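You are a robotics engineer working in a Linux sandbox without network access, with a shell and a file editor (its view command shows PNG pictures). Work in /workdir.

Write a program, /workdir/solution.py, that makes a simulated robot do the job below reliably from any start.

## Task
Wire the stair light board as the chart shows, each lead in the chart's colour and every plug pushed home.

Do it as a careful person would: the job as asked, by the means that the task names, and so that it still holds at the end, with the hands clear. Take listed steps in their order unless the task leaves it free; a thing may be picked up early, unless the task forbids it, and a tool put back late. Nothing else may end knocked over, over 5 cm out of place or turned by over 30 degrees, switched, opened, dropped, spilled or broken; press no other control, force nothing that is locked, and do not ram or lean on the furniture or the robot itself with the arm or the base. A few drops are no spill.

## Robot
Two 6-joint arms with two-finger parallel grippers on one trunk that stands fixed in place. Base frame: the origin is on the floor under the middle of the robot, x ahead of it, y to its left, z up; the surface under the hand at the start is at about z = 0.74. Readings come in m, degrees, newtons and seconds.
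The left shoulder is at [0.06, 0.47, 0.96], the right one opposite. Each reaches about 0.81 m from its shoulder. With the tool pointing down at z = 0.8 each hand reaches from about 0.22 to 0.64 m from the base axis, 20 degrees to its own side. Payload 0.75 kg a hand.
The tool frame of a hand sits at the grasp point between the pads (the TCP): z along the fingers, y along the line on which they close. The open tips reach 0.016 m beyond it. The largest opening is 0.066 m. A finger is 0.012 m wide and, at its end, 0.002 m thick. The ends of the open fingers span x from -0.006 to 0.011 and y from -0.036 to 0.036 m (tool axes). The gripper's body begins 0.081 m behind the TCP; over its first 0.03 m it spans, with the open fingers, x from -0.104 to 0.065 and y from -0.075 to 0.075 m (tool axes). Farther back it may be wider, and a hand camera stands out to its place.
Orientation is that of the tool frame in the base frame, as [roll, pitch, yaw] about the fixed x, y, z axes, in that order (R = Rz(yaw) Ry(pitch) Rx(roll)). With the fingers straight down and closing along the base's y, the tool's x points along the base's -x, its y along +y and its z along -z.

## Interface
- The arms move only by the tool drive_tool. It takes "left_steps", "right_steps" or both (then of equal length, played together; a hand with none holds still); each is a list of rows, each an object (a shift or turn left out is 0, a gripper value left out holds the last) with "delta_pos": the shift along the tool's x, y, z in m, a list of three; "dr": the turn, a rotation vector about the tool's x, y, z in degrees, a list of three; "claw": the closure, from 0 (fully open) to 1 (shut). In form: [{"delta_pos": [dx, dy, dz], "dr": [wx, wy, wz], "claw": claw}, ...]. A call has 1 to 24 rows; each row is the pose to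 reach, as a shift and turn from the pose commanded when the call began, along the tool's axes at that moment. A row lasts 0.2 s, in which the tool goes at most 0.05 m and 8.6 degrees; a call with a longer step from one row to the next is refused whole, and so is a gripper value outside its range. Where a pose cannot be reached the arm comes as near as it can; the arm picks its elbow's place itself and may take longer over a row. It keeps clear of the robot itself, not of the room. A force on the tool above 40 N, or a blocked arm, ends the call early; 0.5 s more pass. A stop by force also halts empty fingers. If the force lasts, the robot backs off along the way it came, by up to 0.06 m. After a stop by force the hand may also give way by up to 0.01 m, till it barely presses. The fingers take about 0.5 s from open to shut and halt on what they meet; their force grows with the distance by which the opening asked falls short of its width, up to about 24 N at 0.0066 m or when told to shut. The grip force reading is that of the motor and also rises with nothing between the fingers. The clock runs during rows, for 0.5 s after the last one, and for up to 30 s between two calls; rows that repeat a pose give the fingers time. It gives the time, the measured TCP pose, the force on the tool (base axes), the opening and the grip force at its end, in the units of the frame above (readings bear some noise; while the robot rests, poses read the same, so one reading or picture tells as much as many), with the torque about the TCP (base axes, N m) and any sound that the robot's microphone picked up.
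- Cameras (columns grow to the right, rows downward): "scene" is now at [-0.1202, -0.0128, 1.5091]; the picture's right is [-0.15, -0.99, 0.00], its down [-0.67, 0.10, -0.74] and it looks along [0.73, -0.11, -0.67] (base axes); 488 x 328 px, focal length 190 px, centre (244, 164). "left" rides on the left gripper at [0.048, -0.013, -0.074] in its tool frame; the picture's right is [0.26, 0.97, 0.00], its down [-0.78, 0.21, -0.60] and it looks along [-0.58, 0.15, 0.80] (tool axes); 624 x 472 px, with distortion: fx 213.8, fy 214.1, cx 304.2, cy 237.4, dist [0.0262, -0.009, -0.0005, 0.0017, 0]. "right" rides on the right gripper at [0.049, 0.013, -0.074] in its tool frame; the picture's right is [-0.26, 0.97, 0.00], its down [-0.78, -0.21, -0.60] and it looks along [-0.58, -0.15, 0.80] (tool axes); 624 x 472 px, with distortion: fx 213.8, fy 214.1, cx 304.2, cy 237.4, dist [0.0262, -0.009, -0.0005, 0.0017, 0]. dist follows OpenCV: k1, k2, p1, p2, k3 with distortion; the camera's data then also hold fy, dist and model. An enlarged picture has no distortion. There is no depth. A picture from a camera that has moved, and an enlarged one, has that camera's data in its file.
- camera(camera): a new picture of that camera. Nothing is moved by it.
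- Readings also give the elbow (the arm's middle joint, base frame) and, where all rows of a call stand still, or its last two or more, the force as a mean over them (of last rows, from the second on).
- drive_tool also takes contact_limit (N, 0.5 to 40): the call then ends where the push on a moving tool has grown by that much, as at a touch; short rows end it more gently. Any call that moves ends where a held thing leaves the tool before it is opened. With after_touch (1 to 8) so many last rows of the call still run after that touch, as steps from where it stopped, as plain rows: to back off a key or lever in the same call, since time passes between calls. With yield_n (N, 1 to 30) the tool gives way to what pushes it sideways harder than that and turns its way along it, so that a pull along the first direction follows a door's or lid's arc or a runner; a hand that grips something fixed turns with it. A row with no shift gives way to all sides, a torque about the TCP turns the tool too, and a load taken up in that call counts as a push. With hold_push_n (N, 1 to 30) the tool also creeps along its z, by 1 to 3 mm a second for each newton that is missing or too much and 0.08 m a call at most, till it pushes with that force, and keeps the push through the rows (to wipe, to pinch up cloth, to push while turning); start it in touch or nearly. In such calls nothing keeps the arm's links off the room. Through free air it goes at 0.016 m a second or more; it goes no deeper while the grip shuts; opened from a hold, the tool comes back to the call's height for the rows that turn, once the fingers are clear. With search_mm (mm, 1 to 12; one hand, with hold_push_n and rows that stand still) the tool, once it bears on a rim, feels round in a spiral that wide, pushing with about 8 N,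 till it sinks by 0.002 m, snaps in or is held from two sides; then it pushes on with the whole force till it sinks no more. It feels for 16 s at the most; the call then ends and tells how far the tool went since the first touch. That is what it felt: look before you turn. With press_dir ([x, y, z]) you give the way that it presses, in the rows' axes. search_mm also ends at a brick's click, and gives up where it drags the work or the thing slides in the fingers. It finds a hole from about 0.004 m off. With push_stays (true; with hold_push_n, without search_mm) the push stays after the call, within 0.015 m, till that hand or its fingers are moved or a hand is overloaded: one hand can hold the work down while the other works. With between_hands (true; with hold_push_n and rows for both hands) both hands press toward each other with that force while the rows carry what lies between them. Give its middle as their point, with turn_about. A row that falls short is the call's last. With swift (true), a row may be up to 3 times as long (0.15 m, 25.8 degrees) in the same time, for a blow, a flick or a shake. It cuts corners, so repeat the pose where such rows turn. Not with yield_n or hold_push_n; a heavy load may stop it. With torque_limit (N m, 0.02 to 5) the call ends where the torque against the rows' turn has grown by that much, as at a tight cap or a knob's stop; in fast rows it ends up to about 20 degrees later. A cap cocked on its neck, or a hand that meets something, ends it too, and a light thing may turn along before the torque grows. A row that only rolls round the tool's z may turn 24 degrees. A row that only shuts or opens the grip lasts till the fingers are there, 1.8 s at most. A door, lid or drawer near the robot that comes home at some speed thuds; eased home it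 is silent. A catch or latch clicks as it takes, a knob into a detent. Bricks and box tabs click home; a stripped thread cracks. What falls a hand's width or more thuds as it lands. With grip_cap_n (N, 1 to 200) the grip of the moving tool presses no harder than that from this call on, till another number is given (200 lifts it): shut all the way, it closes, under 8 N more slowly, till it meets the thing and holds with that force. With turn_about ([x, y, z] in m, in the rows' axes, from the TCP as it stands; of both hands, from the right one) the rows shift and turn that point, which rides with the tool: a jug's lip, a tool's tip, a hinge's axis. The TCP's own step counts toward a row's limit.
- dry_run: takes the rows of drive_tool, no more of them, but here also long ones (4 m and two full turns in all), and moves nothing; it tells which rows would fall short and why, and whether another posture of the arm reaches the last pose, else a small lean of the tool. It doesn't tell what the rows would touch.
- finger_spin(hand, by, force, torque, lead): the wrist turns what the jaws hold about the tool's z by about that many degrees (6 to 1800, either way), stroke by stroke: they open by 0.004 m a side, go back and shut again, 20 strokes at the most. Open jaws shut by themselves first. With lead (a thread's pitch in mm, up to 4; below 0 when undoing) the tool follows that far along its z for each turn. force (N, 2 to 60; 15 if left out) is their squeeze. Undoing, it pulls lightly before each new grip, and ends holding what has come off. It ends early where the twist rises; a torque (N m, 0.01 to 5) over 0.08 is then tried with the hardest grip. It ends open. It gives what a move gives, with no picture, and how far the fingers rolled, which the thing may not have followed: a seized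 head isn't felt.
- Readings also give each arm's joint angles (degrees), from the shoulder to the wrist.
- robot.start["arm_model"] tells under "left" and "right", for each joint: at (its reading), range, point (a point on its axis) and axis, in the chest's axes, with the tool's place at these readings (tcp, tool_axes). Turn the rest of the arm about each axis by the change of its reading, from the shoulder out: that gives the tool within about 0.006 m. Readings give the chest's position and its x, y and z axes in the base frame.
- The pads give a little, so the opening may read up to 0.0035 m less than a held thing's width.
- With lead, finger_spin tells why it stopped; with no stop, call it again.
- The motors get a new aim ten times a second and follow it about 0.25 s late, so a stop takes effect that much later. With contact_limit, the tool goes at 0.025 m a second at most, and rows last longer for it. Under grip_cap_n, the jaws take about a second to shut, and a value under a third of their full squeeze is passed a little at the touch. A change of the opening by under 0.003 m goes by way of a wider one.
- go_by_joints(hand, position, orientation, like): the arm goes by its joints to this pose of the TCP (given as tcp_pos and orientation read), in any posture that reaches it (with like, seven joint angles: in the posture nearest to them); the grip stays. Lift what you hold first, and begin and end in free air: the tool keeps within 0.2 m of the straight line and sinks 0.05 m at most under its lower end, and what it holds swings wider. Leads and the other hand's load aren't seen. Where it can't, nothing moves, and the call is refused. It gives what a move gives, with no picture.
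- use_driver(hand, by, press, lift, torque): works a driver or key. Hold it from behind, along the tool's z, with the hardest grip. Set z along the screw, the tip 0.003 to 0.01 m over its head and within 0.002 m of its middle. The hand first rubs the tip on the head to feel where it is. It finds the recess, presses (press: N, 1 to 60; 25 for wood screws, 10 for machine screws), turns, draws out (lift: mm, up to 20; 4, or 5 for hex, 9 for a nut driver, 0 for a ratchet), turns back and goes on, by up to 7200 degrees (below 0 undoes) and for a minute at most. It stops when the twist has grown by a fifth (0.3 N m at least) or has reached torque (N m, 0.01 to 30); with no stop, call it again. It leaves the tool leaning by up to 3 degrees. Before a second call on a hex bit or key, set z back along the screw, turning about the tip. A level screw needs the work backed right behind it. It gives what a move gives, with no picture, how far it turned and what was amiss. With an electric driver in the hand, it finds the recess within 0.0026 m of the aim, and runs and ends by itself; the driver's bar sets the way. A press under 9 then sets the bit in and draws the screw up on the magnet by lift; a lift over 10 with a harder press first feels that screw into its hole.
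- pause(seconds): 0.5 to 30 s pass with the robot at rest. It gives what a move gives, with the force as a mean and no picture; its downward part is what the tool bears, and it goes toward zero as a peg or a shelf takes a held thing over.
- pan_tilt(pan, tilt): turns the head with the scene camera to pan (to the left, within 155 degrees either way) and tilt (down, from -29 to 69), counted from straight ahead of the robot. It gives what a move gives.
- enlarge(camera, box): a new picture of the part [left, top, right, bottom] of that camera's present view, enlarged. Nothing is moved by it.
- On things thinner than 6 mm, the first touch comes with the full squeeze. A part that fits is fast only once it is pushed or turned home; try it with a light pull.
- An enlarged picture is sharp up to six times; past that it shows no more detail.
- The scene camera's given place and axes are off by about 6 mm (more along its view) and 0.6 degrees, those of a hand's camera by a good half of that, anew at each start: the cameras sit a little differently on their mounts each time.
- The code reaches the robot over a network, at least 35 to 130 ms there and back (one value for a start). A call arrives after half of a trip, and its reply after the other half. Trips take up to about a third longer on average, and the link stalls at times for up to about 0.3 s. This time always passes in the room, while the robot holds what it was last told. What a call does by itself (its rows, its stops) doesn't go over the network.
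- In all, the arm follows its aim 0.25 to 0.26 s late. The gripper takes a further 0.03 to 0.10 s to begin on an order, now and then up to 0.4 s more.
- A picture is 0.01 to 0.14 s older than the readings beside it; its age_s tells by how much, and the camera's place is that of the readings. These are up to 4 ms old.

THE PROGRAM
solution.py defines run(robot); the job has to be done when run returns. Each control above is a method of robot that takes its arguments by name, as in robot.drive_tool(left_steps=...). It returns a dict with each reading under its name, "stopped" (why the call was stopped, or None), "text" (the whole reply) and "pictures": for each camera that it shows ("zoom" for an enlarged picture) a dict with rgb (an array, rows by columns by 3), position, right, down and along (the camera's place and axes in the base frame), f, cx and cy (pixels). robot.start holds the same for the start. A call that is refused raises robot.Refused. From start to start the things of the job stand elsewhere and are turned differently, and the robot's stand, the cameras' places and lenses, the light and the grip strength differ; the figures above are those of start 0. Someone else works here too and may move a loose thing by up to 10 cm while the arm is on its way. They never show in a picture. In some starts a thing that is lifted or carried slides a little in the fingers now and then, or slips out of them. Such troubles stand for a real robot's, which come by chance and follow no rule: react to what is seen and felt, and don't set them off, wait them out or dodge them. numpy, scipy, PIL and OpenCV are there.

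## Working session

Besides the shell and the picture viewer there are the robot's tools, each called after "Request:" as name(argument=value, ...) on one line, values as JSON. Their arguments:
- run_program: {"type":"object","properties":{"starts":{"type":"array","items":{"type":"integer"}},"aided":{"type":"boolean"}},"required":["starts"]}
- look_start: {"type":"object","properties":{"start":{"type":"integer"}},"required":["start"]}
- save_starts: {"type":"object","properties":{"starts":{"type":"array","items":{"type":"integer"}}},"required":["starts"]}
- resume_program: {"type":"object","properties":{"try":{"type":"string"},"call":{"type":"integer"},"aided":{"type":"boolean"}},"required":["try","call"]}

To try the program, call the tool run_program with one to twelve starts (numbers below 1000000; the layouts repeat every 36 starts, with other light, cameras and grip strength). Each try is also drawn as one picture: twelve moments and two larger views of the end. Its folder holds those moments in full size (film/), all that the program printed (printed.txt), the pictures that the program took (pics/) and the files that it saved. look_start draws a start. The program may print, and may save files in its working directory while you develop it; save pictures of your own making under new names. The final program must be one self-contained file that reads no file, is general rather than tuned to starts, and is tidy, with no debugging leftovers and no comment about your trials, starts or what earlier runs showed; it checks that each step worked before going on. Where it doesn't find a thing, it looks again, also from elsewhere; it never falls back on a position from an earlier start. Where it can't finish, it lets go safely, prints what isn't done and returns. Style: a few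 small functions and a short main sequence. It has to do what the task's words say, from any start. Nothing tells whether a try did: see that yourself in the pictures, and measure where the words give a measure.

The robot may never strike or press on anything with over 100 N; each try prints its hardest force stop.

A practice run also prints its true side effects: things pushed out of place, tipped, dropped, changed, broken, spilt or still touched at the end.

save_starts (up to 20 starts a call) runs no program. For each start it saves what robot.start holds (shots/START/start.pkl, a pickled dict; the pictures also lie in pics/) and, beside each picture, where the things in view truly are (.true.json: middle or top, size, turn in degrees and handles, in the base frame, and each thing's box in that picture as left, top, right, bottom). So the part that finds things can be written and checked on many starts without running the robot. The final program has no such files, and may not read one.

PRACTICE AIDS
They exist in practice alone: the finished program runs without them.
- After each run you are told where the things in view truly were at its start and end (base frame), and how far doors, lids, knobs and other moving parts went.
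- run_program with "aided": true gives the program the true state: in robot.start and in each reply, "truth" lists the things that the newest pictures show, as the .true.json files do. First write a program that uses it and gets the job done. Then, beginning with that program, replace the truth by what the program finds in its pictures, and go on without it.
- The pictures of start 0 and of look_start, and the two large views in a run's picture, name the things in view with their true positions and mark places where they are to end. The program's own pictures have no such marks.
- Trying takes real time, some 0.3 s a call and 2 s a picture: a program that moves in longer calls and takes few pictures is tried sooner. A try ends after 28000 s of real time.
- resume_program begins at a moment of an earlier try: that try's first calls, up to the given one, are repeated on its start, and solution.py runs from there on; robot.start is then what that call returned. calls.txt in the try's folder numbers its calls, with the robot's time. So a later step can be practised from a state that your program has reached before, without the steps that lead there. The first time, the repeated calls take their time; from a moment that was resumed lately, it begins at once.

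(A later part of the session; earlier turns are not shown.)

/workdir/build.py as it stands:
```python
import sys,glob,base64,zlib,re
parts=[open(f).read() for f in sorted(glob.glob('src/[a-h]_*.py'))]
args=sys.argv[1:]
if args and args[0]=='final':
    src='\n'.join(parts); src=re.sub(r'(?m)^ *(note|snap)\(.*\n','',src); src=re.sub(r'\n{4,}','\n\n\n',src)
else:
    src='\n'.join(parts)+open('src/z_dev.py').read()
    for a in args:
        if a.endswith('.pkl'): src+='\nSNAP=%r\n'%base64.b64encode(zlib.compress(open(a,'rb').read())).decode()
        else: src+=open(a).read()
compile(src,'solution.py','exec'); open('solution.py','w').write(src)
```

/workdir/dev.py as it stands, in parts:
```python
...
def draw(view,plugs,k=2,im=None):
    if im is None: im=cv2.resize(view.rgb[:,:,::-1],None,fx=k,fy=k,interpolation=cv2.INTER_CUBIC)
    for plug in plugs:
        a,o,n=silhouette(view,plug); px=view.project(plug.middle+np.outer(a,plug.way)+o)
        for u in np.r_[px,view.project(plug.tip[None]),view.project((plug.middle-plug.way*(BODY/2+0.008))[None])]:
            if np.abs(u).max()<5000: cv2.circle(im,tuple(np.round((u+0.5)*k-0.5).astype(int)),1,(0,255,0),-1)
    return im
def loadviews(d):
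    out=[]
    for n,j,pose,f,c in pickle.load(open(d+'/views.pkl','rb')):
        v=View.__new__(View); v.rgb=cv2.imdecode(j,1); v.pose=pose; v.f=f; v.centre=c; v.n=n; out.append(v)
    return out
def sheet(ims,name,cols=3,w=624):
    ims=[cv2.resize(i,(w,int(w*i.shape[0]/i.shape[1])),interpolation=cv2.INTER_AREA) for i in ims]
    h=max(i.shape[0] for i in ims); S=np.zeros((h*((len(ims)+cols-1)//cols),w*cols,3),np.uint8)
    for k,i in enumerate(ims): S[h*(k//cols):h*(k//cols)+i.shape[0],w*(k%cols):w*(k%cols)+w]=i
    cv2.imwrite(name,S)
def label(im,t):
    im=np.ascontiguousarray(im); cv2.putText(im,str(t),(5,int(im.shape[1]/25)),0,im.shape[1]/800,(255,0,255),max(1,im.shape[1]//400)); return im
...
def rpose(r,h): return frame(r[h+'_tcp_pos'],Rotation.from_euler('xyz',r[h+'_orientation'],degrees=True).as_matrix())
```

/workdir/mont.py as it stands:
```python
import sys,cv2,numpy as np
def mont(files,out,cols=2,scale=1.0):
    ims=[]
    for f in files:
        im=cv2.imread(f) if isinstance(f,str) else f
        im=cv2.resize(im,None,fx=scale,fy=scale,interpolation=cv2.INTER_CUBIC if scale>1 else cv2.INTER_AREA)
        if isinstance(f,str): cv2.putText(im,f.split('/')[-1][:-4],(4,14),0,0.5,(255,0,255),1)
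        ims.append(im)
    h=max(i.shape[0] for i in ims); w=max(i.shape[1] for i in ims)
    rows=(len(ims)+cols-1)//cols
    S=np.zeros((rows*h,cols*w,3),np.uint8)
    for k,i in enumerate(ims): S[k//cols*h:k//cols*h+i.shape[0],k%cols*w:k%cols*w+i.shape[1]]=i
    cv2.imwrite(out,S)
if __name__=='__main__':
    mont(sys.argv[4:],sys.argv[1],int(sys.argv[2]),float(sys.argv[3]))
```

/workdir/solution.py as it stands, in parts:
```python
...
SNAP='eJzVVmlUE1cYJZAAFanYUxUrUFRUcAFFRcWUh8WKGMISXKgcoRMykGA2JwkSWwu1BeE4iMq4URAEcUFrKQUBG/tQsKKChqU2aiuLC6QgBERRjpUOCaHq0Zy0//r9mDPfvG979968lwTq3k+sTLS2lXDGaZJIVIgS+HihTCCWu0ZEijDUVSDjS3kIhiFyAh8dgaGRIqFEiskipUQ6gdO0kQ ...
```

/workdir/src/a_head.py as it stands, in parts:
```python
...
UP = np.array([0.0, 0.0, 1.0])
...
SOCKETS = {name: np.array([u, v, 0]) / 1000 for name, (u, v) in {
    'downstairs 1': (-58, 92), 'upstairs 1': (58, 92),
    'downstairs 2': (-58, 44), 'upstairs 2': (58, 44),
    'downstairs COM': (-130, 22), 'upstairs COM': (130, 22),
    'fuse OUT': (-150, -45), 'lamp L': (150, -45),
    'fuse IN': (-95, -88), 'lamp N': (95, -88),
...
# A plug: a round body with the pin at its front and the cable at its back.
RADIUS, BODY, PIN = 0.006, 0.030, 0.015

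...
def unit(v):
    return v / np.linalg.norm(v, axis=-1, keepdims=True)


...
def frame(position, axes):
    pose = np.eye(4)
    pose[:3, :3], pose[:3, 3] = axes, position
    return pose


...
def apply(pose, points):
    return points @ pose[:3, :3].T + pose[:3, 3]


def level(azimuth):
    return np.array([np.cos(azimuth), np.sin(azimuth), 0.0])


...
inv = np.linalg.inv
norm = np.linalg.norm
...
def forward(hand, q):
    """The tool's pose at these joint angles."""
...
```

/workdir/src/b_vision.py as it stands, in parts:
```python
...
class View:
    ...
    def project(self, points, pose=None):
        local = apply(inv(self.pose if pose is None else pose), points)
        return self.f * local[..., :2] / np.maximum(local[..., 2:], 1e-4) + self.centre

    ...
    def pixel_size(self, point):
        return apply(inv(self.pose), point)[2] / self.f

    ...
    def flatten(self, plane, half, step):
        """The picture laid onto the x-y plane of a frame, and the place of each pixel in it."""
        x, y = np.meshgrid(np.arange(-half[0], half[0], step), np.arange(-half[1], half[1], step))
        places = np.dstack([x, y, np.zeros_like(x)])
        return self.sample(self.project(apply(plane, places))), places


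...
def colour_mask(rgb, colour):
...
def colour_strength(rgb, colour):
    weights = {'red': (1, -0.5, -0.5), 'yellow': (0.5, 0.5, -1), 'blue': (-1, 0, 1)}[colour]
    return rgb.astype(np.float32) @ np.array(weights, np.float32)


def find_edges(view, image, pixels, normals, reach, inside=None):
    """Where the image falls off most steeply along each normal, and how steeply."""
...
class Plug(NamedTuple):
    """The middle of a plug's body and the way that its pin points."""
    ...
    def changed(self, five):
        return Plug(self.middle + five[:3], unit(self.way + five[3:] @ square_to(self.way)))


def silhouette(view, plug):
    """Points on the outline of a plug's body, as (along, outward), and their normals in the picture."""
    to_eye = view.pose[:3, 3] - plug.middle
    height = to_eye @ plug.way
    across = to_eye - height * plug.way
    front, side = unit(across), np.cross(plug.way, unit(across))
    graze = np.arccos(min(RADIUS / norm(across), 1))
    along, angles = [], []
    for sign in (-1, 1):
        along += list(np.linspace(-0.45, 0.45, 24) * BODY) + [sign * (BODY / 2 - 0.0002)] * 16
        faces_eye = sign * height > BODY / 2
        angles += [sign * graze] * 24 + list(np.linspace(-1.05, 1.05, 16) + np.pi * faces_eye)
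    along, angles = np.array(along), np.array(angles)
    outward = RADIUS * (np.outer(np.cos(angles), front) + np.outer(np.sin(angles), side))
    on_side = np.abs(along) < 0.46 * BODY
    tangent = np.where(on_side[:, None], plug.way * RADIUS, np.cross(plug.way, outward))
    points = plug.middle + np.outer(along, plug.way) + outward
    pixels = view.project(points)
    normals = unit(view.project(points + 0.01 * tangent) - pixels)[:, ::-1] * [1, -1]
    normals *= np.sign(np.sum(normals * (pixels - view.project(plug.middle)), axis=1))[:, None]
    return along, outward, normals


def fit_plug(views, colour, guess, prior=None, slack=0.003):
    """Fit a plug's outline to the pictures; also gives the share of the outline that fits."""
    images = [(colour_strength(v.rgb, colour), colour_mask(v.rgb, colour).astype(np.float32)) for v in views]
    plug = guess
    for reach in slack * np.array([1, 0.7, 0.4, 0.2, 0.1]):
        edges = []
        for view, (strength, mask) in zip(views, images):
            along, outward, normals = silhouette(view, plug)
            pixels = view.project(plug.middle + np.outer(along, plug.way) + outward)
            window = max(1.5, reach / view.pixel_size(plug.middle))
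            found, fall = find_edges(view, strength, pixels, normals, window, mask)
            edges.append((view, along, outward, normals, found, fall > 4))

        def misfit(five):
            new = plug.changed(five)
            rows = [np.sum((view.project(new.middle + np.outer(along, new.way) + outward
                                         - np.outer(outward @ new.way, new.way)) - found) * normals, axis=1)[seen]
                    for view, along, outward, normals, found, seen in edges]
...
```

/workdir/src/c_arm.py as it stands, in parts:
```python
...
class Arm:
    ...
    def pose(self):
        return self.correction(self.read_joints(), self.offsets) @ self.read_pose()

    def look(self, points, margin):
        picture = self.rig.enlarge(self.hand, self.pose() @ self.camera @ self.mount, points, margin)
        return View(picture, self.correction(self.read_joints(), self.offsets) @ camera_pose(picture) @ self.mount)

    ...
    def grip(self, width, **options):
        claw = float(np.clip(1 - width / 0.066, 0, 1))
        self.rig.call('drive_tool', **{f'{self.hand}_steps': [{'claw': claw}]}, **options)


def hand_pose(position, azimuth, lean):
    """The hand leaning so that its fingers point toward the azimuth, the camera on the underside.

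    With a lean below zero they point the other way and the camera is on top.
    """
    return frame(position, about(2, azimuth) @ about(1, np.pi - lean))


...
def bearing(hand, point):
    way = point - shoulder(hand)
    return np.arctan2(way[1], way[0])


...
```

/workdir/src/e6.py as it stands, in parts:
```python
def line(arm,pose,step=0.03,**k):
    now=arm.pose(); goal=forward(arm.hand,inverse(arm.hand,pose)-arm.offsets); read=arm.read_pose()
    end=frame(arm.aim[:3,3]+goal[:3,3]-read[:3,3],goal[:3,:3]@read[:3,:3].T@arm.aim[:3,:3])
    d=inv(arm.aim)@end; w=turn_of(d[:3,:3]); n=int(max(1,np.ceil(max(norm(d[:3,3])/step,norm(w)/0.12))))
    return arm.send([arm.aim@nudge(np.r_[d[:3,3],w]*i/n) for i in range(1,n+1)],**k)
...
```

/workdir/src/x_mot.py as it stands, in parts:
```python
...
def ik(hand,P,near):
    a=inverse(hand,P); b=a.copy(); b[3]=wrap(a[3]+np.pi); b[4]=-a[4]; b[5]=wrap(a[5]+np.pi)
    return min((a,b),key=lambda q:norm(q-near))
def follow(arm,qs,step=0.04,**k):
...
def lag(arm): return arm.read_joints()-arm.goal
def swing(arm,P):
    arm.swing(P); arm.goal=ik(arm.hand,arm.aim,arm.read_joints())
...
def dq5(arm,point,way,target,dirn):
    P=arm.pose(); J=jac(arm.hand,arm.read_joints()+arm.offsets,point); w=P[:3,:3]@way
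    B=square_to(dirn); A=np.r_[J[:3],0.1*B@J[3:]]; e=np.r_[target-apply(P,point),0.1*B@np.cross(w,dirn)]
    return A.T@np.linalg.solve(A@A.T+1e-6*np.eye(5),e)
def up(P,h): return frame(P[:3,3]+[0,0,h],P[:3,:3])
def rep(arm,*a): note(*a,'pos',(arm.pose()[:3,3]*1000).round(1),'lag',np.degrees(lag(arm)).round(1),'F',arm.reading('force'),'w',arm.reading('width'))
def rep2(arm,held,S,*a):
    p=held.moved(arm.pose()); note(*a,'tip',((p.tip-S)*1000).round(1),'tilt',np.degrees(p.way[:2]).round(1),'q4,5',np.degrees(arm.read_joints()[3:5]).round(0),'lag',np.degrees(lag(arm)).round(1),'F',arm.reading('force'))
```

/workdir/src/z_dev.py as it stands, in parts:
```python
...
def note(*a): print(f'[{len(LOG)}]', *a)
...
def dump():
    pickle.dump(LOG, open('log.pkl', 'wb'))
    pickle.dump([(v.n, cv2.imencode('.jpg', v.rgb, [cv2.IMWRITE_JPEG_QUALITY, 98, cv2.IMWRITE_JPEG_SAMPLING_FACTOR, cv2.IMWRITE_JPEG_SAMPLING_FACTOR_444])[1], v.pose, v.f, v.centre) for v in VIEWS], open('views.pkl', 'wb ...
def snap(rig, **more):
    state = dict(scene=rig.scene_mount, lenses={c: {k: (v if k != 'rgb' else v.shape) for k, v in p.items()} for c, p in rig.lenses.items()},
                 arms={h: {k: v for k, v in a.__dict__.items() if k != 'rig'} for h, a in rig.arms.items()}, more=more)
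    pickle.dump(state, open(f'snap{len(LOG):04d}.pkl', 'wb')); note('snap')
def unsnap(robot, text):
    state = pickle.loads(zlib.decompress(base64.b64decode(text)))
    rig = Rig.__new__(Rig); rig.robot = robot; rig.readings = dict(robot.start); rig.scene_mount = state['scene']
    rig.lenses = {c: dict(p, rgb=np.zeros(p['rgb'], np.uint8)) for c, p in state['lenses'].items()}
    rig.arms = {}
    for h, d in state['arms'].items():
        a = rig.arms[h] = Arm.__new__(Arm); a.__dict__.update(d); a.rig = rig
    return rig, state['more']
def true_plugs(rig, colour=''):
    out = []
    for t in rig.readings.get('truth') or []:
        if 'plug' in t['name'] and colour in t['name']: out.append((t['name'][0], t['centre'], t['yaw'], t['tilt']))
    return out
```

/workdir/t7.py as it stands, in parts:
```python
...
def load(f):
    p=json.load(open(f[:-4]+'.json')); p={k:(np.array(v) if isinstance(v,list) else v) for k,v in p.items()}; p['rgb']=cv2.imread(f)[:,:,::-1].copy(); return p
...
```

Request:
resume_program(try="009_start6", call=40, aided=true)

```text
start 6: the program ran to its end; ended at 99 s after 56 calls; force stops 0; side effects: none; picture: runs/013_start6/film.png
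truly, at the start (base frame, m): red lead middle [0.453, 0.177, 0.743]; red plug middle [0.387, 0.224, 0.746], turned -118.0 degrees; red plug middle [0.368, 0.187, 0.746], turned -118.0 degrees; red lead middle [0.461, -0.352, 0.743]; red plug middle [0.385, -0.316, 0.746], turned -101.0 degrees; red plug middle [0.377, -0.357, 0.746], turned -101.0 degrees; yellow lead middle [0.531, 0.29, 0.743]; yellow plug middle [0.457, 0.328, 0.746], turned -102.0 degrees; yellow plug middle [0.448, 0.287, 0.746], turned -102.0 degrees; yellow lead middle [0.381, -0.285, 0.743]; yellow plug middle [0.302, -0.261, 0.746], turned -95.0 degrees; yellow plug middle [0.298, -0.303, 0.746], turned -95.0 degrees; red lead middle [0.558, 0.443, 0.743]; blue lead middle [0.554, -0.483, 0.743]; blue plug middle [0.477, -0.449, 0.746], turned -128.0 degrees; wiring board middle [0.378, -0.033, 0.767], turned -89.0 degrees
truly, at the end (base frame, m): red lead middle [0.453, 0.177, 0.743]; red plug middle [0.387, 0.224, 0.746], turned -118.0 degrees; red plug middle [0.368, 0.187, 0.746], turned -118.0 degrees; red lead middle [0.461, -0.352, 0.743]; red plug middle [0.385, -0.316, 0.746], turned -101.0 degrees; red plug middle [0.377, -0.357, 0.746], turned -101.0 degrees; yellow lead middle [0.465, -0.029, 0.809]; yellow plug middle [0.531, 0.015, 0.749], turned 135.0 degrees; yellow plug middle [0.422, 0.026, 0.788], turned -131.0 degrees; yellow lead middle [0.381, -0.285, 0.743]; yellow plug middle [0.302, -0.261, 0.746], turned -95.0 degrees; yellow plug middle [0.298, -0.303, 0.746], turned -95.0 degrees; red lead middle [0.558, 0.443, 0.743]; blue lead middle [0.554, -0.483, 0.743]; wiring board middle [0.378, -0.033, 0.767], turned -89.0 degrees; wiring chart middle [0.703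, -0.035, 0.873], turned -76.0 degrees
 -10.] lag [-0.2  0.5  0.3 -0.1  0.2  0.2] F [-0.6, 1.9, 3.6]
[24] 1 [([0.419, 0.027, 0.802], 1)] tip [-0.4 -0.4 -2. ] tilt [ 0.1 -0. ] q4,5 [ -2. -10.] lag [-0.1  0.   0.6  0.4  0.4 -0.2] F [-4.8, 7.7, 8.9]
[26] 2 [([0.422, 0.025, 0.801], 3)] tip [ 2.  -2.9 -2.5] tilt [ 0.6 -0.4] q4,5 [ -2. -10.] lag [-0.1 -0.1  0.4  0.1  0.1 -0.2] F [-2.1, 2.7, 7.0]
[28] 3 [([0.422, 0.025, 0.8], 2)] tip [ 2.8 -3.1 -4. ] tilt [ 0.3 -0.6] q4,5 [ -3. -11.] lag [-0.3 -0.  -0.  -1.4 -0.3  1.2] F [-0.2, -0.6, 5.8]
[30] 4 [([0.422, 0.025, 0.8], 2)] tip [ 2.9 -2.8 -4.4] tilt [ 0.5 -0.3] q4,5 [ -1. -11.] lag [-0.1 -0.  -0.4  0.5 -0.5 -0.6] F [2.5, -2.1, 4.8]
[32] 5 [([0.422, 0.026, 0.798], 1)] tip [ 2.4 -2.  -6.2] tilt [ 0.2 -0.3] q4,5 [ -1. -11.] lag [-0.1 -0.  -0.8  0.8 -0.5 -0.8] F [6.4, -6.8, 7.1]
[34] 6 [([0.421, 0.027, 0.795], 3)] tip [ 0.7 -0.5 -8.8] tilt [ 0.3 -0.1] q4,5 [ -1. -11.] lag [-0.2 -0.2 -0.7  0.3 -0.7 -0.7] F [3.4, -4.7, 5.0]
[36] 7 [([0.421, 0.027, 0.794], 4)] tip [ 0.5 -0.2 -9.8] tilt [ 0.  -0.2] q4,5 [ -3. -11.] lag [-0.4 -0.6 -0.5 -1.5 -0.7  1. ] F [1.8, -1.3, 11.2]
[38] 8 [([0.421, 0.027, 0.793], 4)] tip [  0.7  -0.3 -11.7] tilt [-0.  -0.2] q4,5 [ -3. -11.] lag [-0.5 -0.9 -0.4 -1.4 -0.6  1. ] F [-2.8, 7.3, 14.6]
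[39] extra ['heard: snap']
[40] 9 [([0.421, 0.027, 0.789], 4)] tip [  0.9  -0.6 -15.4] tilt [-0.2 -0.2] q4,5 [ -3. -11.] lag [-0.5 -0.9 -0.5 -0.8 -0.5  1. ] F [-1.9, 3.7, 16.1]
[42] 10 [([0.421, 0.026, 0.789], 2)] tip [  1.6  -0.8 -15.8] tilt [0.4 0.1] q4,5 [ -1. -12.] lag [-0.4 -1.3 -0.6  0.9 -0.2 -0.9] F [-4.1, 6.3, 20.8]
[44] 11 [([0.422, 0.026, 0.788], 1)] tip [  2.   -1.9 -16.1] tilt [ 0.5 -0.4] q4,5 [ -2. -12.] lag [-0.5 -1.6 -0.7 -0.2 -0.5 -0.2] F [-3.3, 5.4, 21.0]
[46] 12 [([0.422, 0.026, 0.788], 0)] tip [  2.3  -2.  -16.2] tilt [ 0.5 -0.5] q4,5 [ -2. -12.] lag [-0.6 -1.7 -0.8  0.  -0.8 -0.4] F [-4.2, 7.9, 23.5]
[48] 13 [([0.422, 0.026, 0.788], 0)] tip [  2.4  -2.  -16.2] tilt [ 0.4 -0.5] q4,5 [ -2. -12.] lag [-0.6 -2.  -0.9  0.1 -1.1 -0.4] F [-2.9, 4.4, 25.6]
[50] 14 [([0.422, 0.026, 0.788], 0)] tip [  2.4  -2.1 -16.2] tilt [ 0.4 -0.5] q4,5 [ -2. -12.] lag [-0.7 -2.2 -1.  -0.1 -1.4 -0.3] F [-2.7, 3.8, 26.8]
[52] 15 [([0.422, 0.026, 0.788], 0)] tip [  2.4  -2.  -16.3] tilt [ 0.4 -0.4] q4,5 [ -2. -12.] lag [-0.8 -2.5 -1.1 -0.4 -1.7 -0.1] F [-2.7, 6.0, 28.2]
[54] open [([0.422, 0.026, 0.788], 0)] tip [ -1.9   1.3 -26.2] tilt [-0.2  0.9] q4,5 [ -3. -12.] lag [-0.7 -1.7 -1.  -1.1 -1.3 -0.1] F [-1.2, 1.4, 22.0]
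[56] [([0.422, 0.026, 0.788], 0)]
```

```bash
cd /workdir; cat > t9.py <<'E'
exec(open('dev.py').read())
V={v.n:v for v in loadviews('runs/009_start6')}
ims=[]
for n,col,g in ((147,'red',Plug(np.array([0.374,0.1848,0.7457]),np.array([-0.8821,0.4708,0]))),(164,'yellow',Plug(np.array([0.4538,0.286,0.746]),np.array([-0.9789,0.2044,0]))),(181,'yellow',Plug(np.array([0.4559,0.2843,0.746]),np.array([-0.9777,0.2095,0])))):
    v=V[n]; p,s=fit_plug([v],col,g,prior=lambda p:[(p.middle[2]-0.745)*10000,p.way[2]*500]); print(p,s,v.pose[:3,3]-p.middle)
    e=unit(v.pose[:3,3]-p.middle); y=unit(np.cross(e,p.way)); F=frame(p.middle,np.array([p.way,y,np.cross(p.way,y)]).T)
    im,pl=v.flatten(F,(0.035,0.009),0.00005); im=np.ascontiguousarray(im[:,:,::-1])
    for x in range(-35,36,5): cv2.line(im,(700+20*x,0),(700+20*x,360),(255,255,255),1); cv2.putText(im,str(x),(702+20*x,12),0,0.4,(255,255,255))
    for y in (-6,-4,-2,2,4,6): cv2.line(im,(0,180+20*y),(1400,180+20*y),(255,200,200),1)
    ims.append(im)
cv2.imwrite('v/a.png',np.vstack(ims))
E
python3 t9.py
```

```text
Plug(middle=array([0.374 , 0.1848, 0.7457]), way=array([-0.8815,  0.4722,  0.0001])) 0.9 [-0.0223  0.0002  0.0978]
Plug(middle=array([0.4538, 0.286 , 0.746 ]), way=array([-0.9791,  0.2034, -0.    ])) 0.825 [ 0.0066 -0.0131  0.0967]
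Plug(middle=array([0.4559, 0.2843, 0.746 ]), way=array([-0.9775,  0.2109,  0.0001])) 0.8875 [-0.0242 -0.0056  0.0977]
```

View /workdir/v/a.png

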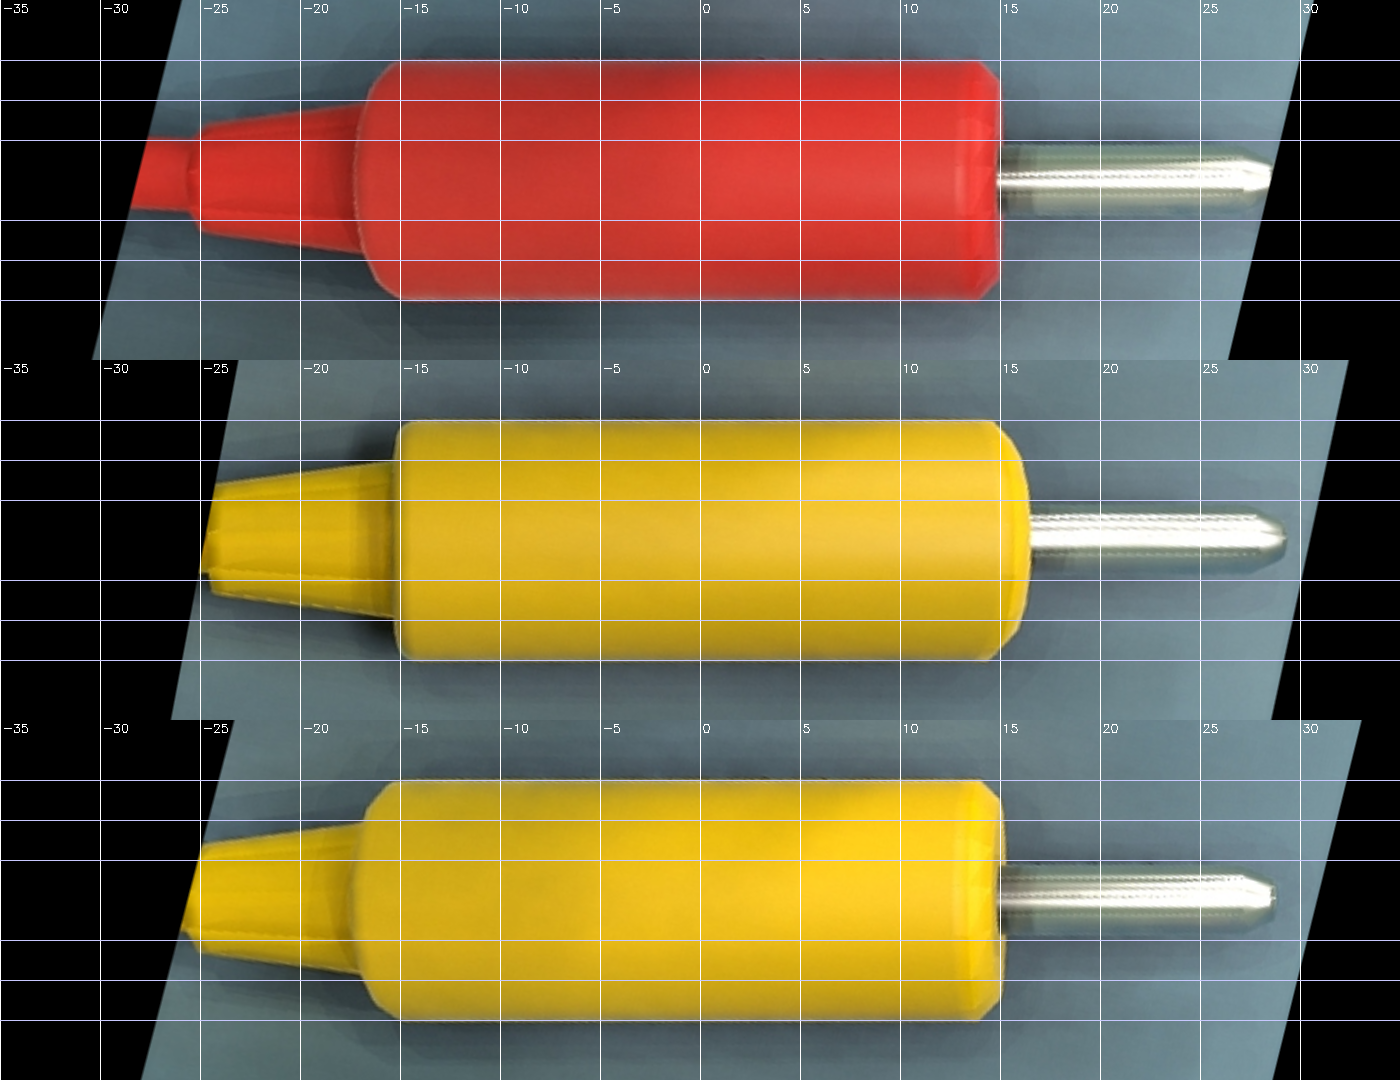

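```bash
cd /workdir; python3 - <<'E'
s=open('src/a_head.py').read()
s=s.replace("RADIUS, BODY, PIN = 0.006, 0.030, 0.015","RADIUS, BODY, PIN = 0.006, 0.030, 0.014\nBODY_PROFILE = ((0.015, 0.0049), (0.014, 0.006), (-0.0141, 0.006), (-0.015, 0.0051))")
open('src/a_head.py','w').write(s)
s=open('src/b_vision.py').read()
i=s.index('def silhouette')
s=s[:i]+'''def silhouette(view, plug):
    """Points on the outline of a plug, from its middle, and their outward normals in the picture."""
    side = unit(np.cross(plug.way, view.pose[:3, 3] - plug.middle))
    angles = np.linspace(0, 2 * np.pi, 60, endpoint=False)
    ring = np.outer(np.cos(angles), side) + np.outer(np.sin(angles), np.cross(plug.way, side))
    corners = np.concatenate([along * plug.way + radius * ring for along, radius in BODY_PROFILE])
    hull = cv2.convexHull(view.project(plug.middle + corners).astype(np.float32), returnPoints=False)[:, 0]
    corners = corners[np.r_[hull, hull[0]]]
    sides = np.diff(view.project(plug.middle + corners), axis=0)
    lengths = norm(sides, axis=1) * np.where(np.abs(np.diff(corners @ plug.way)) > BODY / 2, 0.4, 1)
    stations = np.interp((np.arange(100) + 0.5) / 100 * lengths.sum(), np.r_[0, np.cumsum(lengths)],
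                         np.arange(len(corners)))
    index = stations.astype(int)
    points = corners[index] + (stations - index)[:, None] * np.diff(corners, axis=0)[index]
    bare = np.abs(points @ side) > np.where(points @ plug.way > 0, 0.0024, 0.0042)
    points, tangents = points[bare], sides[index[bare]]
    for sign in (-1, 1):
        sleeve = np.linspace(-0.0185 * plug.way + sign * 0.0035 * side, -0.0245 * plug.way + sign * 0.00265 * side, 8)
        points = np.r_[points, sleeve]
        tangents = np.r_[tangents, np.gradient(view.project(plug.middle + sleeve), axis=0)]
    normals = unit(tangents)[:, ::-1] * [1, -1]
    outward = view.project(plug.middle + points) - view.project(plug.middle)
    return points, normals * np.sign(np.sum(normals * outward, axis=1))[:, None]


def fit_plug(view, colour, guess, prior, slack=0.003, hidden=None):
    """Fit a plug's outline to the picture; also gives the share of the outline that fits."""
    strength, mask = colour_strength(view.rgb, colour), colour_mask(view.rgb, colour).astype(np.float32)
    plug = guess
    for reach in slack * np.array([1, 0.7, 0.4, 0.2, 0.1, 0.05]):
        points, normals = silhouette(view, plug)
        if hidden:
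            bare = ~hidden(plug.middle + points)
            points, normals = points[bare], normals[bare]
        reach /= view.pixel_size(plug.middle)
        found, fall = find_edges(view, strength, view.project(plug.middle + points), normals, max(1.5, reach), mask)

        def misfit(five):
            new = plug.changed(five)
            moved = new.middle + points + np.cross(np.cross(plug.way, new.way), points)
            gaps = np.sum((view.project(moved) - found) * normals, axis=1)[fall > 3]
            scale = max(0.4, 0.2 * reach)
            return np.r_[np.sign(gaps) * np.sqrt(np.log1p((gaps / scale) ** 2)), prior(new), five * [30, 30, 30, 1, 1]]

        fit = least_squares(misfit, np.zeros(5), x_scale=[1e-3, 1e-3, 1e-3, 0.05, 0.05], max_nfev=12)
        plug = plug.changed(fit.x)
    return plug, np.sum(np.abs(fit.fun[:np.sum(fall > 3)]) < 1.4) / max(len(points), 1)
'''
open('src/b_vision.py','w').write(s)
s=open('dev.py').read()
s=s.replace("a,o,n=silhouette(view,plug); px=view.project(plug.middle+np.outer(a,plug.way)+o)","o,n=silhouette(view,plug); px=view.project(plug.middle+o)").replace("(BODY/2+0.008)","(BODY/2+0.01)")
s+='''
def toolpose(d,n,hand,snapf):
    st=pickle.load(open(snapf,'rb'))['arms'][hand]; L=pickle.load(open(d+'/log.pkl','rb'))
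    r=[l[2] for l in L[:n] if hand+'_tcp_pos' in l[2]][-1]; q=np.radians(np.delete(r[hand+'_joint angles'],2))
    return forward(hand,q+st['offsets'])@inv(forward(hand,q))@rpose(r,hand)
'''
open('dev.py','w').write(s)
E
cat > t9.py <<'E'
exec(open('dev.py').read())
ims=[]
V={v.n:v for v in loadviews('runs/009_start6')}
for n,col,g in ((147,'red',Plug(np.array([0.374,0.1848,0.7457]),np.array([-0.8821,0.4708,0]))),(164,'yellow',Plug(np.array([0.4538,0.286,0.746]),np.array([-0.9789,0.2044,0]))),(181,'yellow',Plug(np.array([0.4559,0.2843,0.746]),np.array([-0.9777,0.2095,0])))):
    p,s=fit_plug(V[n],col,g,lambda p:[]); print(n,p,s)
for d,ns,col in (('009',(150,152),'red'),('009',(167,169,184,186),'yellow'),('010',(15,22,26,30),'yellow'),('011',(9,17,23,29,37,41),'yellow'),('013',(9,18,22,36,52),'yellow')):
    d='runs/'+d+'_start6'; V={v.n:v for v in loadviews(d)}
    for n in ns:
        if n not in V: print('no',n); continue
        v=V[n]; T=toolpose(d,n,'left','runs/009_start6/snap0040.pkl')
        th=np.radians(62); g=Plug(np.array([0,0,0.011]),np.array([np.sin(th),0,np.cos(th)])).moved(T)
        def prior(p):
            h=p.moved(inv(T)); return [h.middle[1]/0.001,h.way[1]/0.02]
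        def hidden(P):
            x,y,z=apply(inv(T),P).T
            return (np.abs(y)>0.0045)&(z<0.019)&(np.abs(x-0.0025)<0.0095+0.2*(0.016-z))
        t=time.time(); p,s=fit_plug(v,col,g,prior,0.005,hidden); h=p.moved(inv(T))
        print(d[5:8],n,(h.middle*1000).round(1),'th %.1f'%np.degrees(np.arctan2(h.way[0],h.way[2])),'wy %.1f'%np.degrees(h.way[1]),'tip',(h.tip*1000).round(1),'share %.2f'%s,'z %.1f'%(p.middle[2]*1000),'elev %.1f'%np.degrees(np.arcsin(p.way[2])),round(time.time()-t,2))
        if n in (152,169,186,26,23,36): ims.append(label(draw(v,[p]),n))
sheet(ims,'v/a.png',3,560)
E
python3 t9.py
```

```text
147 Plug(middle=array([0.374 , 0.1848, 0.7459]), way=array([-0.8815,  0.4718, -0.0212])) 0.898876404494382
164 Plug(middle=array([0.4537, 0.286 , 0.7466]), way=array([-0.9791,  0.2034, -0.0047])) 0.9425287356321839
181 Plug(middle=array([0.4559, 0.2843, 0.7463]), way=array([-0.9773,  0.2107, -0.0208])) 0.898876404494382
009 150 [-2.1 -0.3 11.1] th 70.8 wy -0.1 tip [25.3 -0.3 20.7] share 0.85 z 746.8 elev 0.1 0.26
009 152 [-1.8  0.2 10.9] th 70.6 wy 0.0 tip [25.5  0.2 20.5] share 0.83 z 784.5 elev 1.7 0.25
009 167 [ 1.6 -1.3  6.3] th 32.8 wy 0.4 tip [17.3 -1.1 30.6] share 0.44 z 755.2 elev -17.2 0.34
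009 169 [-6.7  0.2 10.1] th 50.6 wy -1.4 tip [15.7 -0.5 28.5] share 0.83 z 784.3 elev 1.4 0.37
009 184 [-5.  -0.  14.5] th 66.4 wy 0.5 tip [21.6  0.2 26.1] share 0.78 z 745.2 elev -4.2 0.34
009 186 [-4.8  0.1 14.2] th 66.3 wy 0.4 tip [21.7  0.3 25.9] share 0.76 z 780.1 elev -2.4 0.42
010 15 [ 1.9 -0.1 12.6] th 48.9 wy -0.1 tip [23.8 -0.2 31.7] share 0.87 z 746.8 elev -1.4 0.32
010 22 [ 2.9 -1.4 13. ] th 50.6 wy -0.1 tip [25.3 -1.5 31.4] share 0.72 z 824.9 elev -89.4 0.35
010 26 [ 1.8  0.1 13.5] th 53.3 wy -0.3 tip [25.  -0.1 30.9] share 0.71 z 811.3 elev -86.5 0.28
010 30 [ 1.9  0.1 13.2] th 52.2 wy -0.3 tip [24.9 -0.  30.9] share 0.72 z 807.3 elev -87.7 0.25
011 9 [ 0.9 -0.2 11. ] th 52.1 wy -0.0 tip [23.8 -0.2 28.8] share 0.93 z 747.3 elev 1.8 0.3
011 17 [ 1.2  0.3 10.6] th 54.2 wy -0.6 tip [24.7 -0.  27.6] share 0.68 z 818.0 elev -85.9 0.36
011 23 [ 0.7  0.3 11.6] th 54.2 wy -0.2 tip [24.2  0.2 28.6] share 0.67 z 806.9 elev -85.7 0.29
011 29 [ 0.8 -0.2 11.5] th 53.9 wy -0.2 tip [24.2 -0.3 28.6] share 0.76 z 803.1 elev -86.7 0.25
011 37 [ 0.3  0.5 12.4] th 48.2 wy 0.1 tip [21.9  0.5 31.8] share 0.70 z 795.9 elev -88.9 0.31
011 41 [ 1.7 -0.1 10.3] th 32.3 wy 1.0 tip [17.2  0.4 34.8] share 0.70 z 794.6 elev -73.9 0.39
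013 9 [ 4.4 -0.  15.7] th 51.2 wy 0.4 tip [27.   0.2 33.8] share 0.94 z 746.2 elev 0.4 0.29
no 18
013 22 [ 4.3 -0.2 16.4] th 53.9 wy -0.2 tip [27.7 -0.3 33.5] share 0.81 z 805.9 elev -86.6 0.31
013 36 [ 4.   0.  16.6] th 47.4 wy 0.2 tip [25.3  0.1 36.3] share 0.80 z 796.7 elev -86.5 0.37
013 52 [ 3.6  0.1 15.7] th 53.7 wy 0.1 tip [27.   0.2 32.9] share 0.70 z 791.1 elev -87.6 0.34
```

View /workdir/v/a.png

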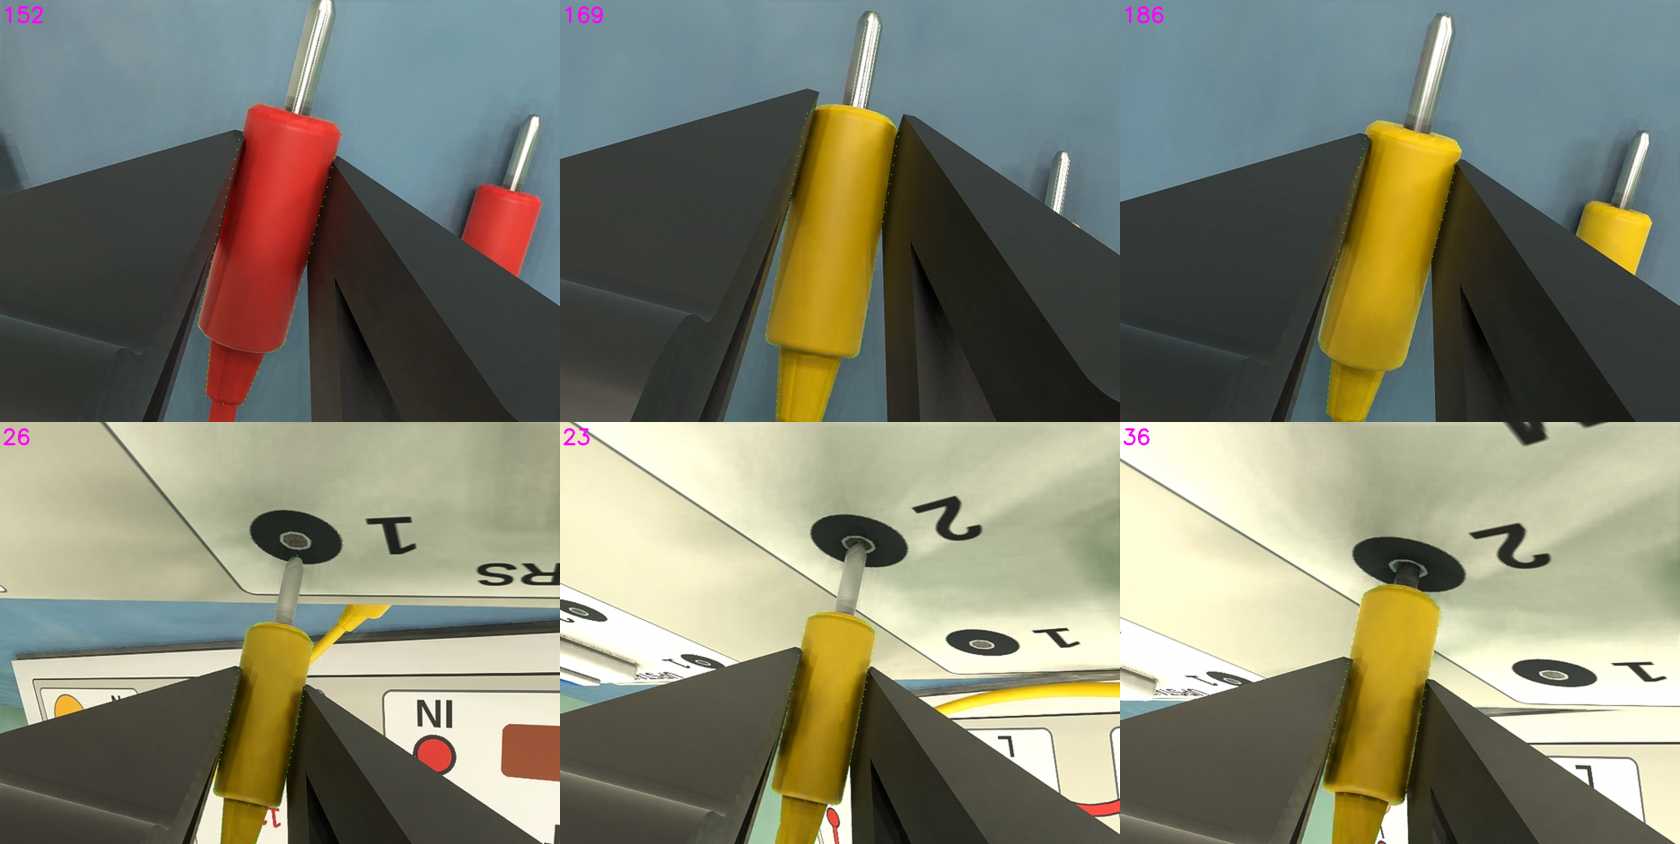

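```bash
cd /workdir; cat >> src/x_mot.py <<'E'
LO=np.radians([-0.1,0.55,0,0,0,0]); HI=np.radians([0.1,1.8,0.5,0,0,0])
def step(arm,dq,free=True,**k):
    l=lag(arm); n=l.copy()
    if free:
        for j in range(3):
            if dq[j]>0.0008: n[j]=min(l[j],LO[j])
            if dq[j]<-0.0008: n[j]=max(l[j],HI[j])
    return follow(arm,[arm.goal+dq+l-n],0.01,**k)
def see_held(arm,col,held,S=None):
    T=arm.pose(); pts=[apply(T,held.middle+d*held.way) for d in (-0.018,0.018)]+([S] if S is not None else [])
    v=arm.look(np.array(pts),0.012); T=v.pose@inv(arm.camera@arm.mount)
    def prior(p):
        h=p.moved(inv(T)); return [h.middle[1]/0.001,h.way[1]/0.02]
    def hidden(P):
        x,y,z=apply(inv(T),P).T
        return (np.abs(y)>0.0045)&(z<0.019)&(np.abs(x-0.0025)<0.0095+0.2*(0.016-z))
    p,s=fit_plug(v,col,held.moved(T),prior,0.004,hidden); h=p.moved(inv(T))
    return h,s
def hs(h,s=0): return 'held %s th %.0f s %.2f'%((h.middle*1000).round(1),np.degrees(np.arctan2(h.way[0],h.way[2])),s)
E
cat > src/e7.py <<'E'
def run(robot):
  try:
    rig,m=unsnap(robot,SNAP); board=m['board']; arm=rig.arms['left']; AL=0
    T=lambda:[(p[1],p[3]) for p in true_plugs(rig,'yellow') if p[1][1]>0 and p[3]<70]
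    az=np.radians(-102-90); g=Plug(np.array([0.4538,0.286,0.746]),level(az))
    R=hand_pose([0,0,0],az+np.pi,-np.radians(AL)); R[:3,3]=g.middle-R[:3,:3]@[0.0025,0,0.0105]
    arm.grip(0.03); swing(arm,up(R,0.1)); reach(arm,[up(R,0.04)])
    g,s=fit_plug(arm.look(g.middle,0.035),'yellow',g,lambda p:[(p.middle[2]-0.7455)*1000,p.way[2]*50]); note(g,s)
    R[:3,3]=g.middle-R[:3,:3]@[0.0025,0,0.0105]
    for h in (0.012,0.004,0.0,-0.001):
        reach(arm,[up(R,h)],0.01)
    arm.grip(0); rep(arm,'grip')
    held,s=see_held(arm,'yellow',g.moved(inv(arm.pose()))); note(hs(held,s))
    reach(arm,[up(R,0.05),up(R,0.1),up(R,0.2)]); rep(arm,'lifted')
    S=apply(board,SOCKETS['downstairs 2']); b=bearing('left',S); back=-level(b)
    be=np.radians(50); vw=np.array([np.sin(be),0,np.cos(be)]); P=hand_pose([0,0,0],b,be); P[:3,3]=S-P[:3,:3]@held.tip
    for h in (0.2,0.12,0.06,0.025):
        q=ik('left',up(P,h),np.zeros(6)); q[5]+=q[3]; q[3]=0; follow(arm,[q-arm.offsets-np.radians([0,.6,.4,0,0,0])])
    held,s=see_held(arm,'yellow',held,S); note(hs(held,s))
    for h in (0.015,0.008,0.004):
        step(arm,dq5(arm,held.tip,vw,S+[0,0,h]-0.001*back,-UP)); rep2(arm,held,S,h)
    held,s=see_held(arm,'yellow',held,S); note(hs(held,s))
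    snap(rig,board=board,held=tuple(held),P=P,S=S)
    for h in (0.0,-0.002):
        step(arm,dq5(arm,held.tip,vw,S+[0,0,h],-UP),False); rep2(arm,held,S,h)
    held,s=see_held(arm,'yellow',held,S); note(hs(held,s),T())
    G=held.middle.copy()
    for ph in (33,26,19,12,6,0,0):
        ph=np.radians(ph); tg=S+(0.026)*(np.cos(ph)*UP-np.sin(ph)*back)
        step(arm,dq5(arm,G,vw,tg,-UP),False)
        held,s=see_held(arm,'yellow',held,S); rep2(arm,held,S,((apply(arm.pose(),G)-tg)*1000).round(1),hs(held,s),T())
    for i in range(12):
        z=apply(arm.pose(),G)[2]-S[2]
        r=step(arm,dq5(arm,G,vw,S+[0,0,z-0.004],-UP),False); held,s=see_held(arm,'yellow',held,S); rep2(arm,held,S,hs(held,s),T())
        if r.get('heard'): break
  finally: dump()
E
sed -i "s/'tilt',np.degrees(p.way\[:2\]).round(1),'q4,5',np.degrees(arm.read_joints()\[3:5\]).round(0),//" src/x_mot.py
python3 build.py src/x_mot.py src/e7.py runs/009_start6/snap0040.pkl
```

```text
(no output)
```

Request:
resume_program(try="009_start6", call=40, aided=true)

```text
start 6: the program ran to its end; ended at 105 s after 61 calls; force stops 0; side effects: stair board is still touched; yellow lead b is still touched; picture: runs/014_start6/film.png
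truly, at the start (base frame, m): red lead middle [0.453, 0.177, 0.743]; red plug middle [0.387, 0.224, 0.746], turned -118.0 degrees; red plug middle [0.368, 0.187, 0.746], turned -118.0 degrees; red lead middle [0.461, -0.352, 0.743]; red plug middle [0.385, -0.316, 0.746], turned -101.0 degrees; red plug middle [0.377, -0.357, 0.746], turned -101.0 degrees; yellow lead middle [0.531, 0.29, 0.743]; yellow plug middle [0.457, 0.328, 0.746], turned -102.0 degrees; yellow plug middle [0.448, 0.287, 0.746], turned -102.0 degrees; yellow lead middle [0.381, -0.285, 0.743]; yellow plug middle [0.302, -0.261, 0.746], turned -95.0 degrees; yellow plug middle [0.298, -0.303, 0.746], turned -95.0 degrees; red lead middle [0.558, 0.443, 0.743]; blue lead middle [0.554, -0.483, 0.743]; blue plug middle [0.477, -0.449, 0.746], turned -128.0 degrees; wiring board middle [0.378, -0.033, 0.767], turned -89.0 degrees
truly, at the end (base frame, m): red lead middle [0.453, 0.177, 0.743]; red plug middle [0.387, 0.224, 0.746], turned -118.0 degrees; red plug middle [0.368, 0.187, 0.746], turned -118.0 degrees; red lead middle [0.461, -0.352, 0.743]; red plug middle [0.385, -0.316, 0.746], turned -101.0 degrees; red plug middle [0.377, -0.357, 0.746], turned -101.0 degrees; yellow lead middle [0.491, -0.035, 0.784]; yellow plug middle [0.557, 0.034, 0.747], turned 149.0 degrees; yellow plug middle [0.422, 0.027, 0.793], turned -135.0 degrees; yellow lead middle [0.381, -0.285, 0.743]; yellow plug middle [0.302, -0.261, 0.746], turned -95.0 degrees; yellow plug middle [0.298, -0.303, 0.746], turned -95.0 degrees; red lead middle [0.558, 0.443, 0.743]; blue lead middle [0.554, -0.483, 0.743]; wiring board middle [0.378, -0.033, 0.767], turned -89.0 degrees; wiring chart middle [0.703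, -0.035, 0.873], turned -76.0 degrees
[ 0.1  1.5 -0.4 -0.  -0.5 -0.4] F [6.1, -7.1, -2.0]
[31] [-1.7  1.4 -3.9] held [ 0.9 -0.4  9.6] th 90 s 1.00 [([0.422, 0.026, 0.796], 43)] tip [-10.4  11.7  -0.4] lag [ 0.2  1.6 -0.3  1.  -0.1 -1. ] F [6.7, -7.5, -3.1]
[33] [-2.2  1.4 -4.2] held [ 0.8 -0.4  9.7] th 90 s 0.98 [([0.42, 0.028, 0.796], 43)] tip [-12.5  13.8  -0.3] lag [ 0.1  1.9 -0.3 -0.6  0.7  0.6] F [5.6, -7.0, -4.9]
[35] [-0.5  0.9 -2.4] held [ 0.8 -0.4  9.6] th 90 s 1.00 [([0.42, 0.029, 0.798], 42)] tip [-12.3  15.5   1.5] lag [ 0.2  2.1 -0.2  0.3  0.7 -0.5] F [6.5, -6.5, -6.1]
[37] [ 0.3  0.3 -0.2] held [ 0.9 -0.4  9.6] th 90 s 0.98 [([0.421, 0.028, 0.8], 42)] tip [-11.6  14.7   3.6] lag [ 0.2  2.2 -0.1  0.3  0.3 -0.3] F [5.9, -6.8, -6.7]
[39] held [ 0.9 -0.4  9.6] th 90 s 1.00 [([0.421, 0.028, 0.801], 41)] tip [-11.4  14.5   4.1] lag [ 0.1  1.5  0.1  0.6  0.3 -0.8] F [3.9, -2.9, -3.4]
[41] held [ 0.8 -0.4  9.7] th 90 s 1.00 [([0.421, 0.028, 0.801], 42)] tip [-11.5  14.2   4.2] lag [ 0.1  1.   0.4  0.5  0.2 -0.3] F [-1.7, 3.4, -0.6]
[43] held [ 0.9 -0.4  9.5] th 90 s 1.00 [([0.42, 0.027, 0.801], 42)] tip [-12.2  13.8   4.5] lag [ 0.1  0.5  0.7 -1.   0.1  0.8] F [-4.8, 4.4, 3.7]
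[45] held [ 0.9 -0.4  9.6] th 90 s 1.00 [([0.422, 0.028, 0.797], 42)] tip [-10.6  14.4   1. ] lag [ 0.2  0.5  0.4  1.5  0.2 -1.4] F [-4.3, 6.7, 3.5]
[47] held [ 0.9 -0.4  9.5] th 90 s 0.98 [([0.422, 0.028, 0.796], 42)] tip [-10.3  14.5  -0.3] lag [ 0.1  0.3  0.2  1.9  0.6 -1.8] F [-3.2, 3.0, 5.7]
[49] held [ 0.8 -0.4  9.5] th 93 s 0.97 [([0.423, 0.027, 0.796], 44)] tip [-10.1  13.9  -0.4] lag [-0.2  0.2  0.1  0.9  0.2 -1. ] F [-2.3, 3.3, 7.1]
[51] held [ 0.8 -0.4  9.6] th 93 s 0.97 [([0.423, 0.027, 0.795], 44)] tip [-10.1  13.8  -0.5] lag [-0.2 -0.1 -0.1  1.7 -0.  -1.8] F [0.2, 3.0, 9.4]
[53] held [ 0.7 -0.4  9.8] th 93 s 0.95 [([0.423, 0.027, 0.795], 44)] tip [-9.7 13.6 -0.7] lag [-0.4 -0.3 -0.3  0.8 -0.4 -0.7] F [-0.6, 1.9, 8.6]
[55] held [ 0.7 -0.4  9.8] th 93 s 0.97 [([0.423, 0.027, 0.795], 44)] tip [-9.8 13.7 -0.7] lag [-0.6 -0.5 -0.6 -0.8 -0.5  0.4] F [0.6, 1.2, 8.9]
[57] held [ 0.7 -0.4  9.6] th 93 s 0.97 [([0.423, 0.027, 0.795], 45)] tip [-10.   14.   -0.6] lag [-0.7 -0.7 -0.9 -0.5 -0.6  0.1] F [3.4, -2.4, 11.0]
[59] held [ 0.7 -0.4  9.6] th 94 s 0.97 [([0.423, 0.027, 0.795], 45)] tip [-10.1  14.2  -0.5] lag [-0.6 -0.8 -1.2  1.5 -0.5 -1.7] F [4.7, -3.4, 13.4]
[61] held [ 0.1 -0.3 10.1] th 97 s 0.95 [([0.422, 0.027, 0.794], 49)] tip [-10.1  14.4  -0.5] lag [-0.7 -0.9 -1.3  1.1 -1.1 -1.5] F [5.4, -5.4, 11.8]
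```

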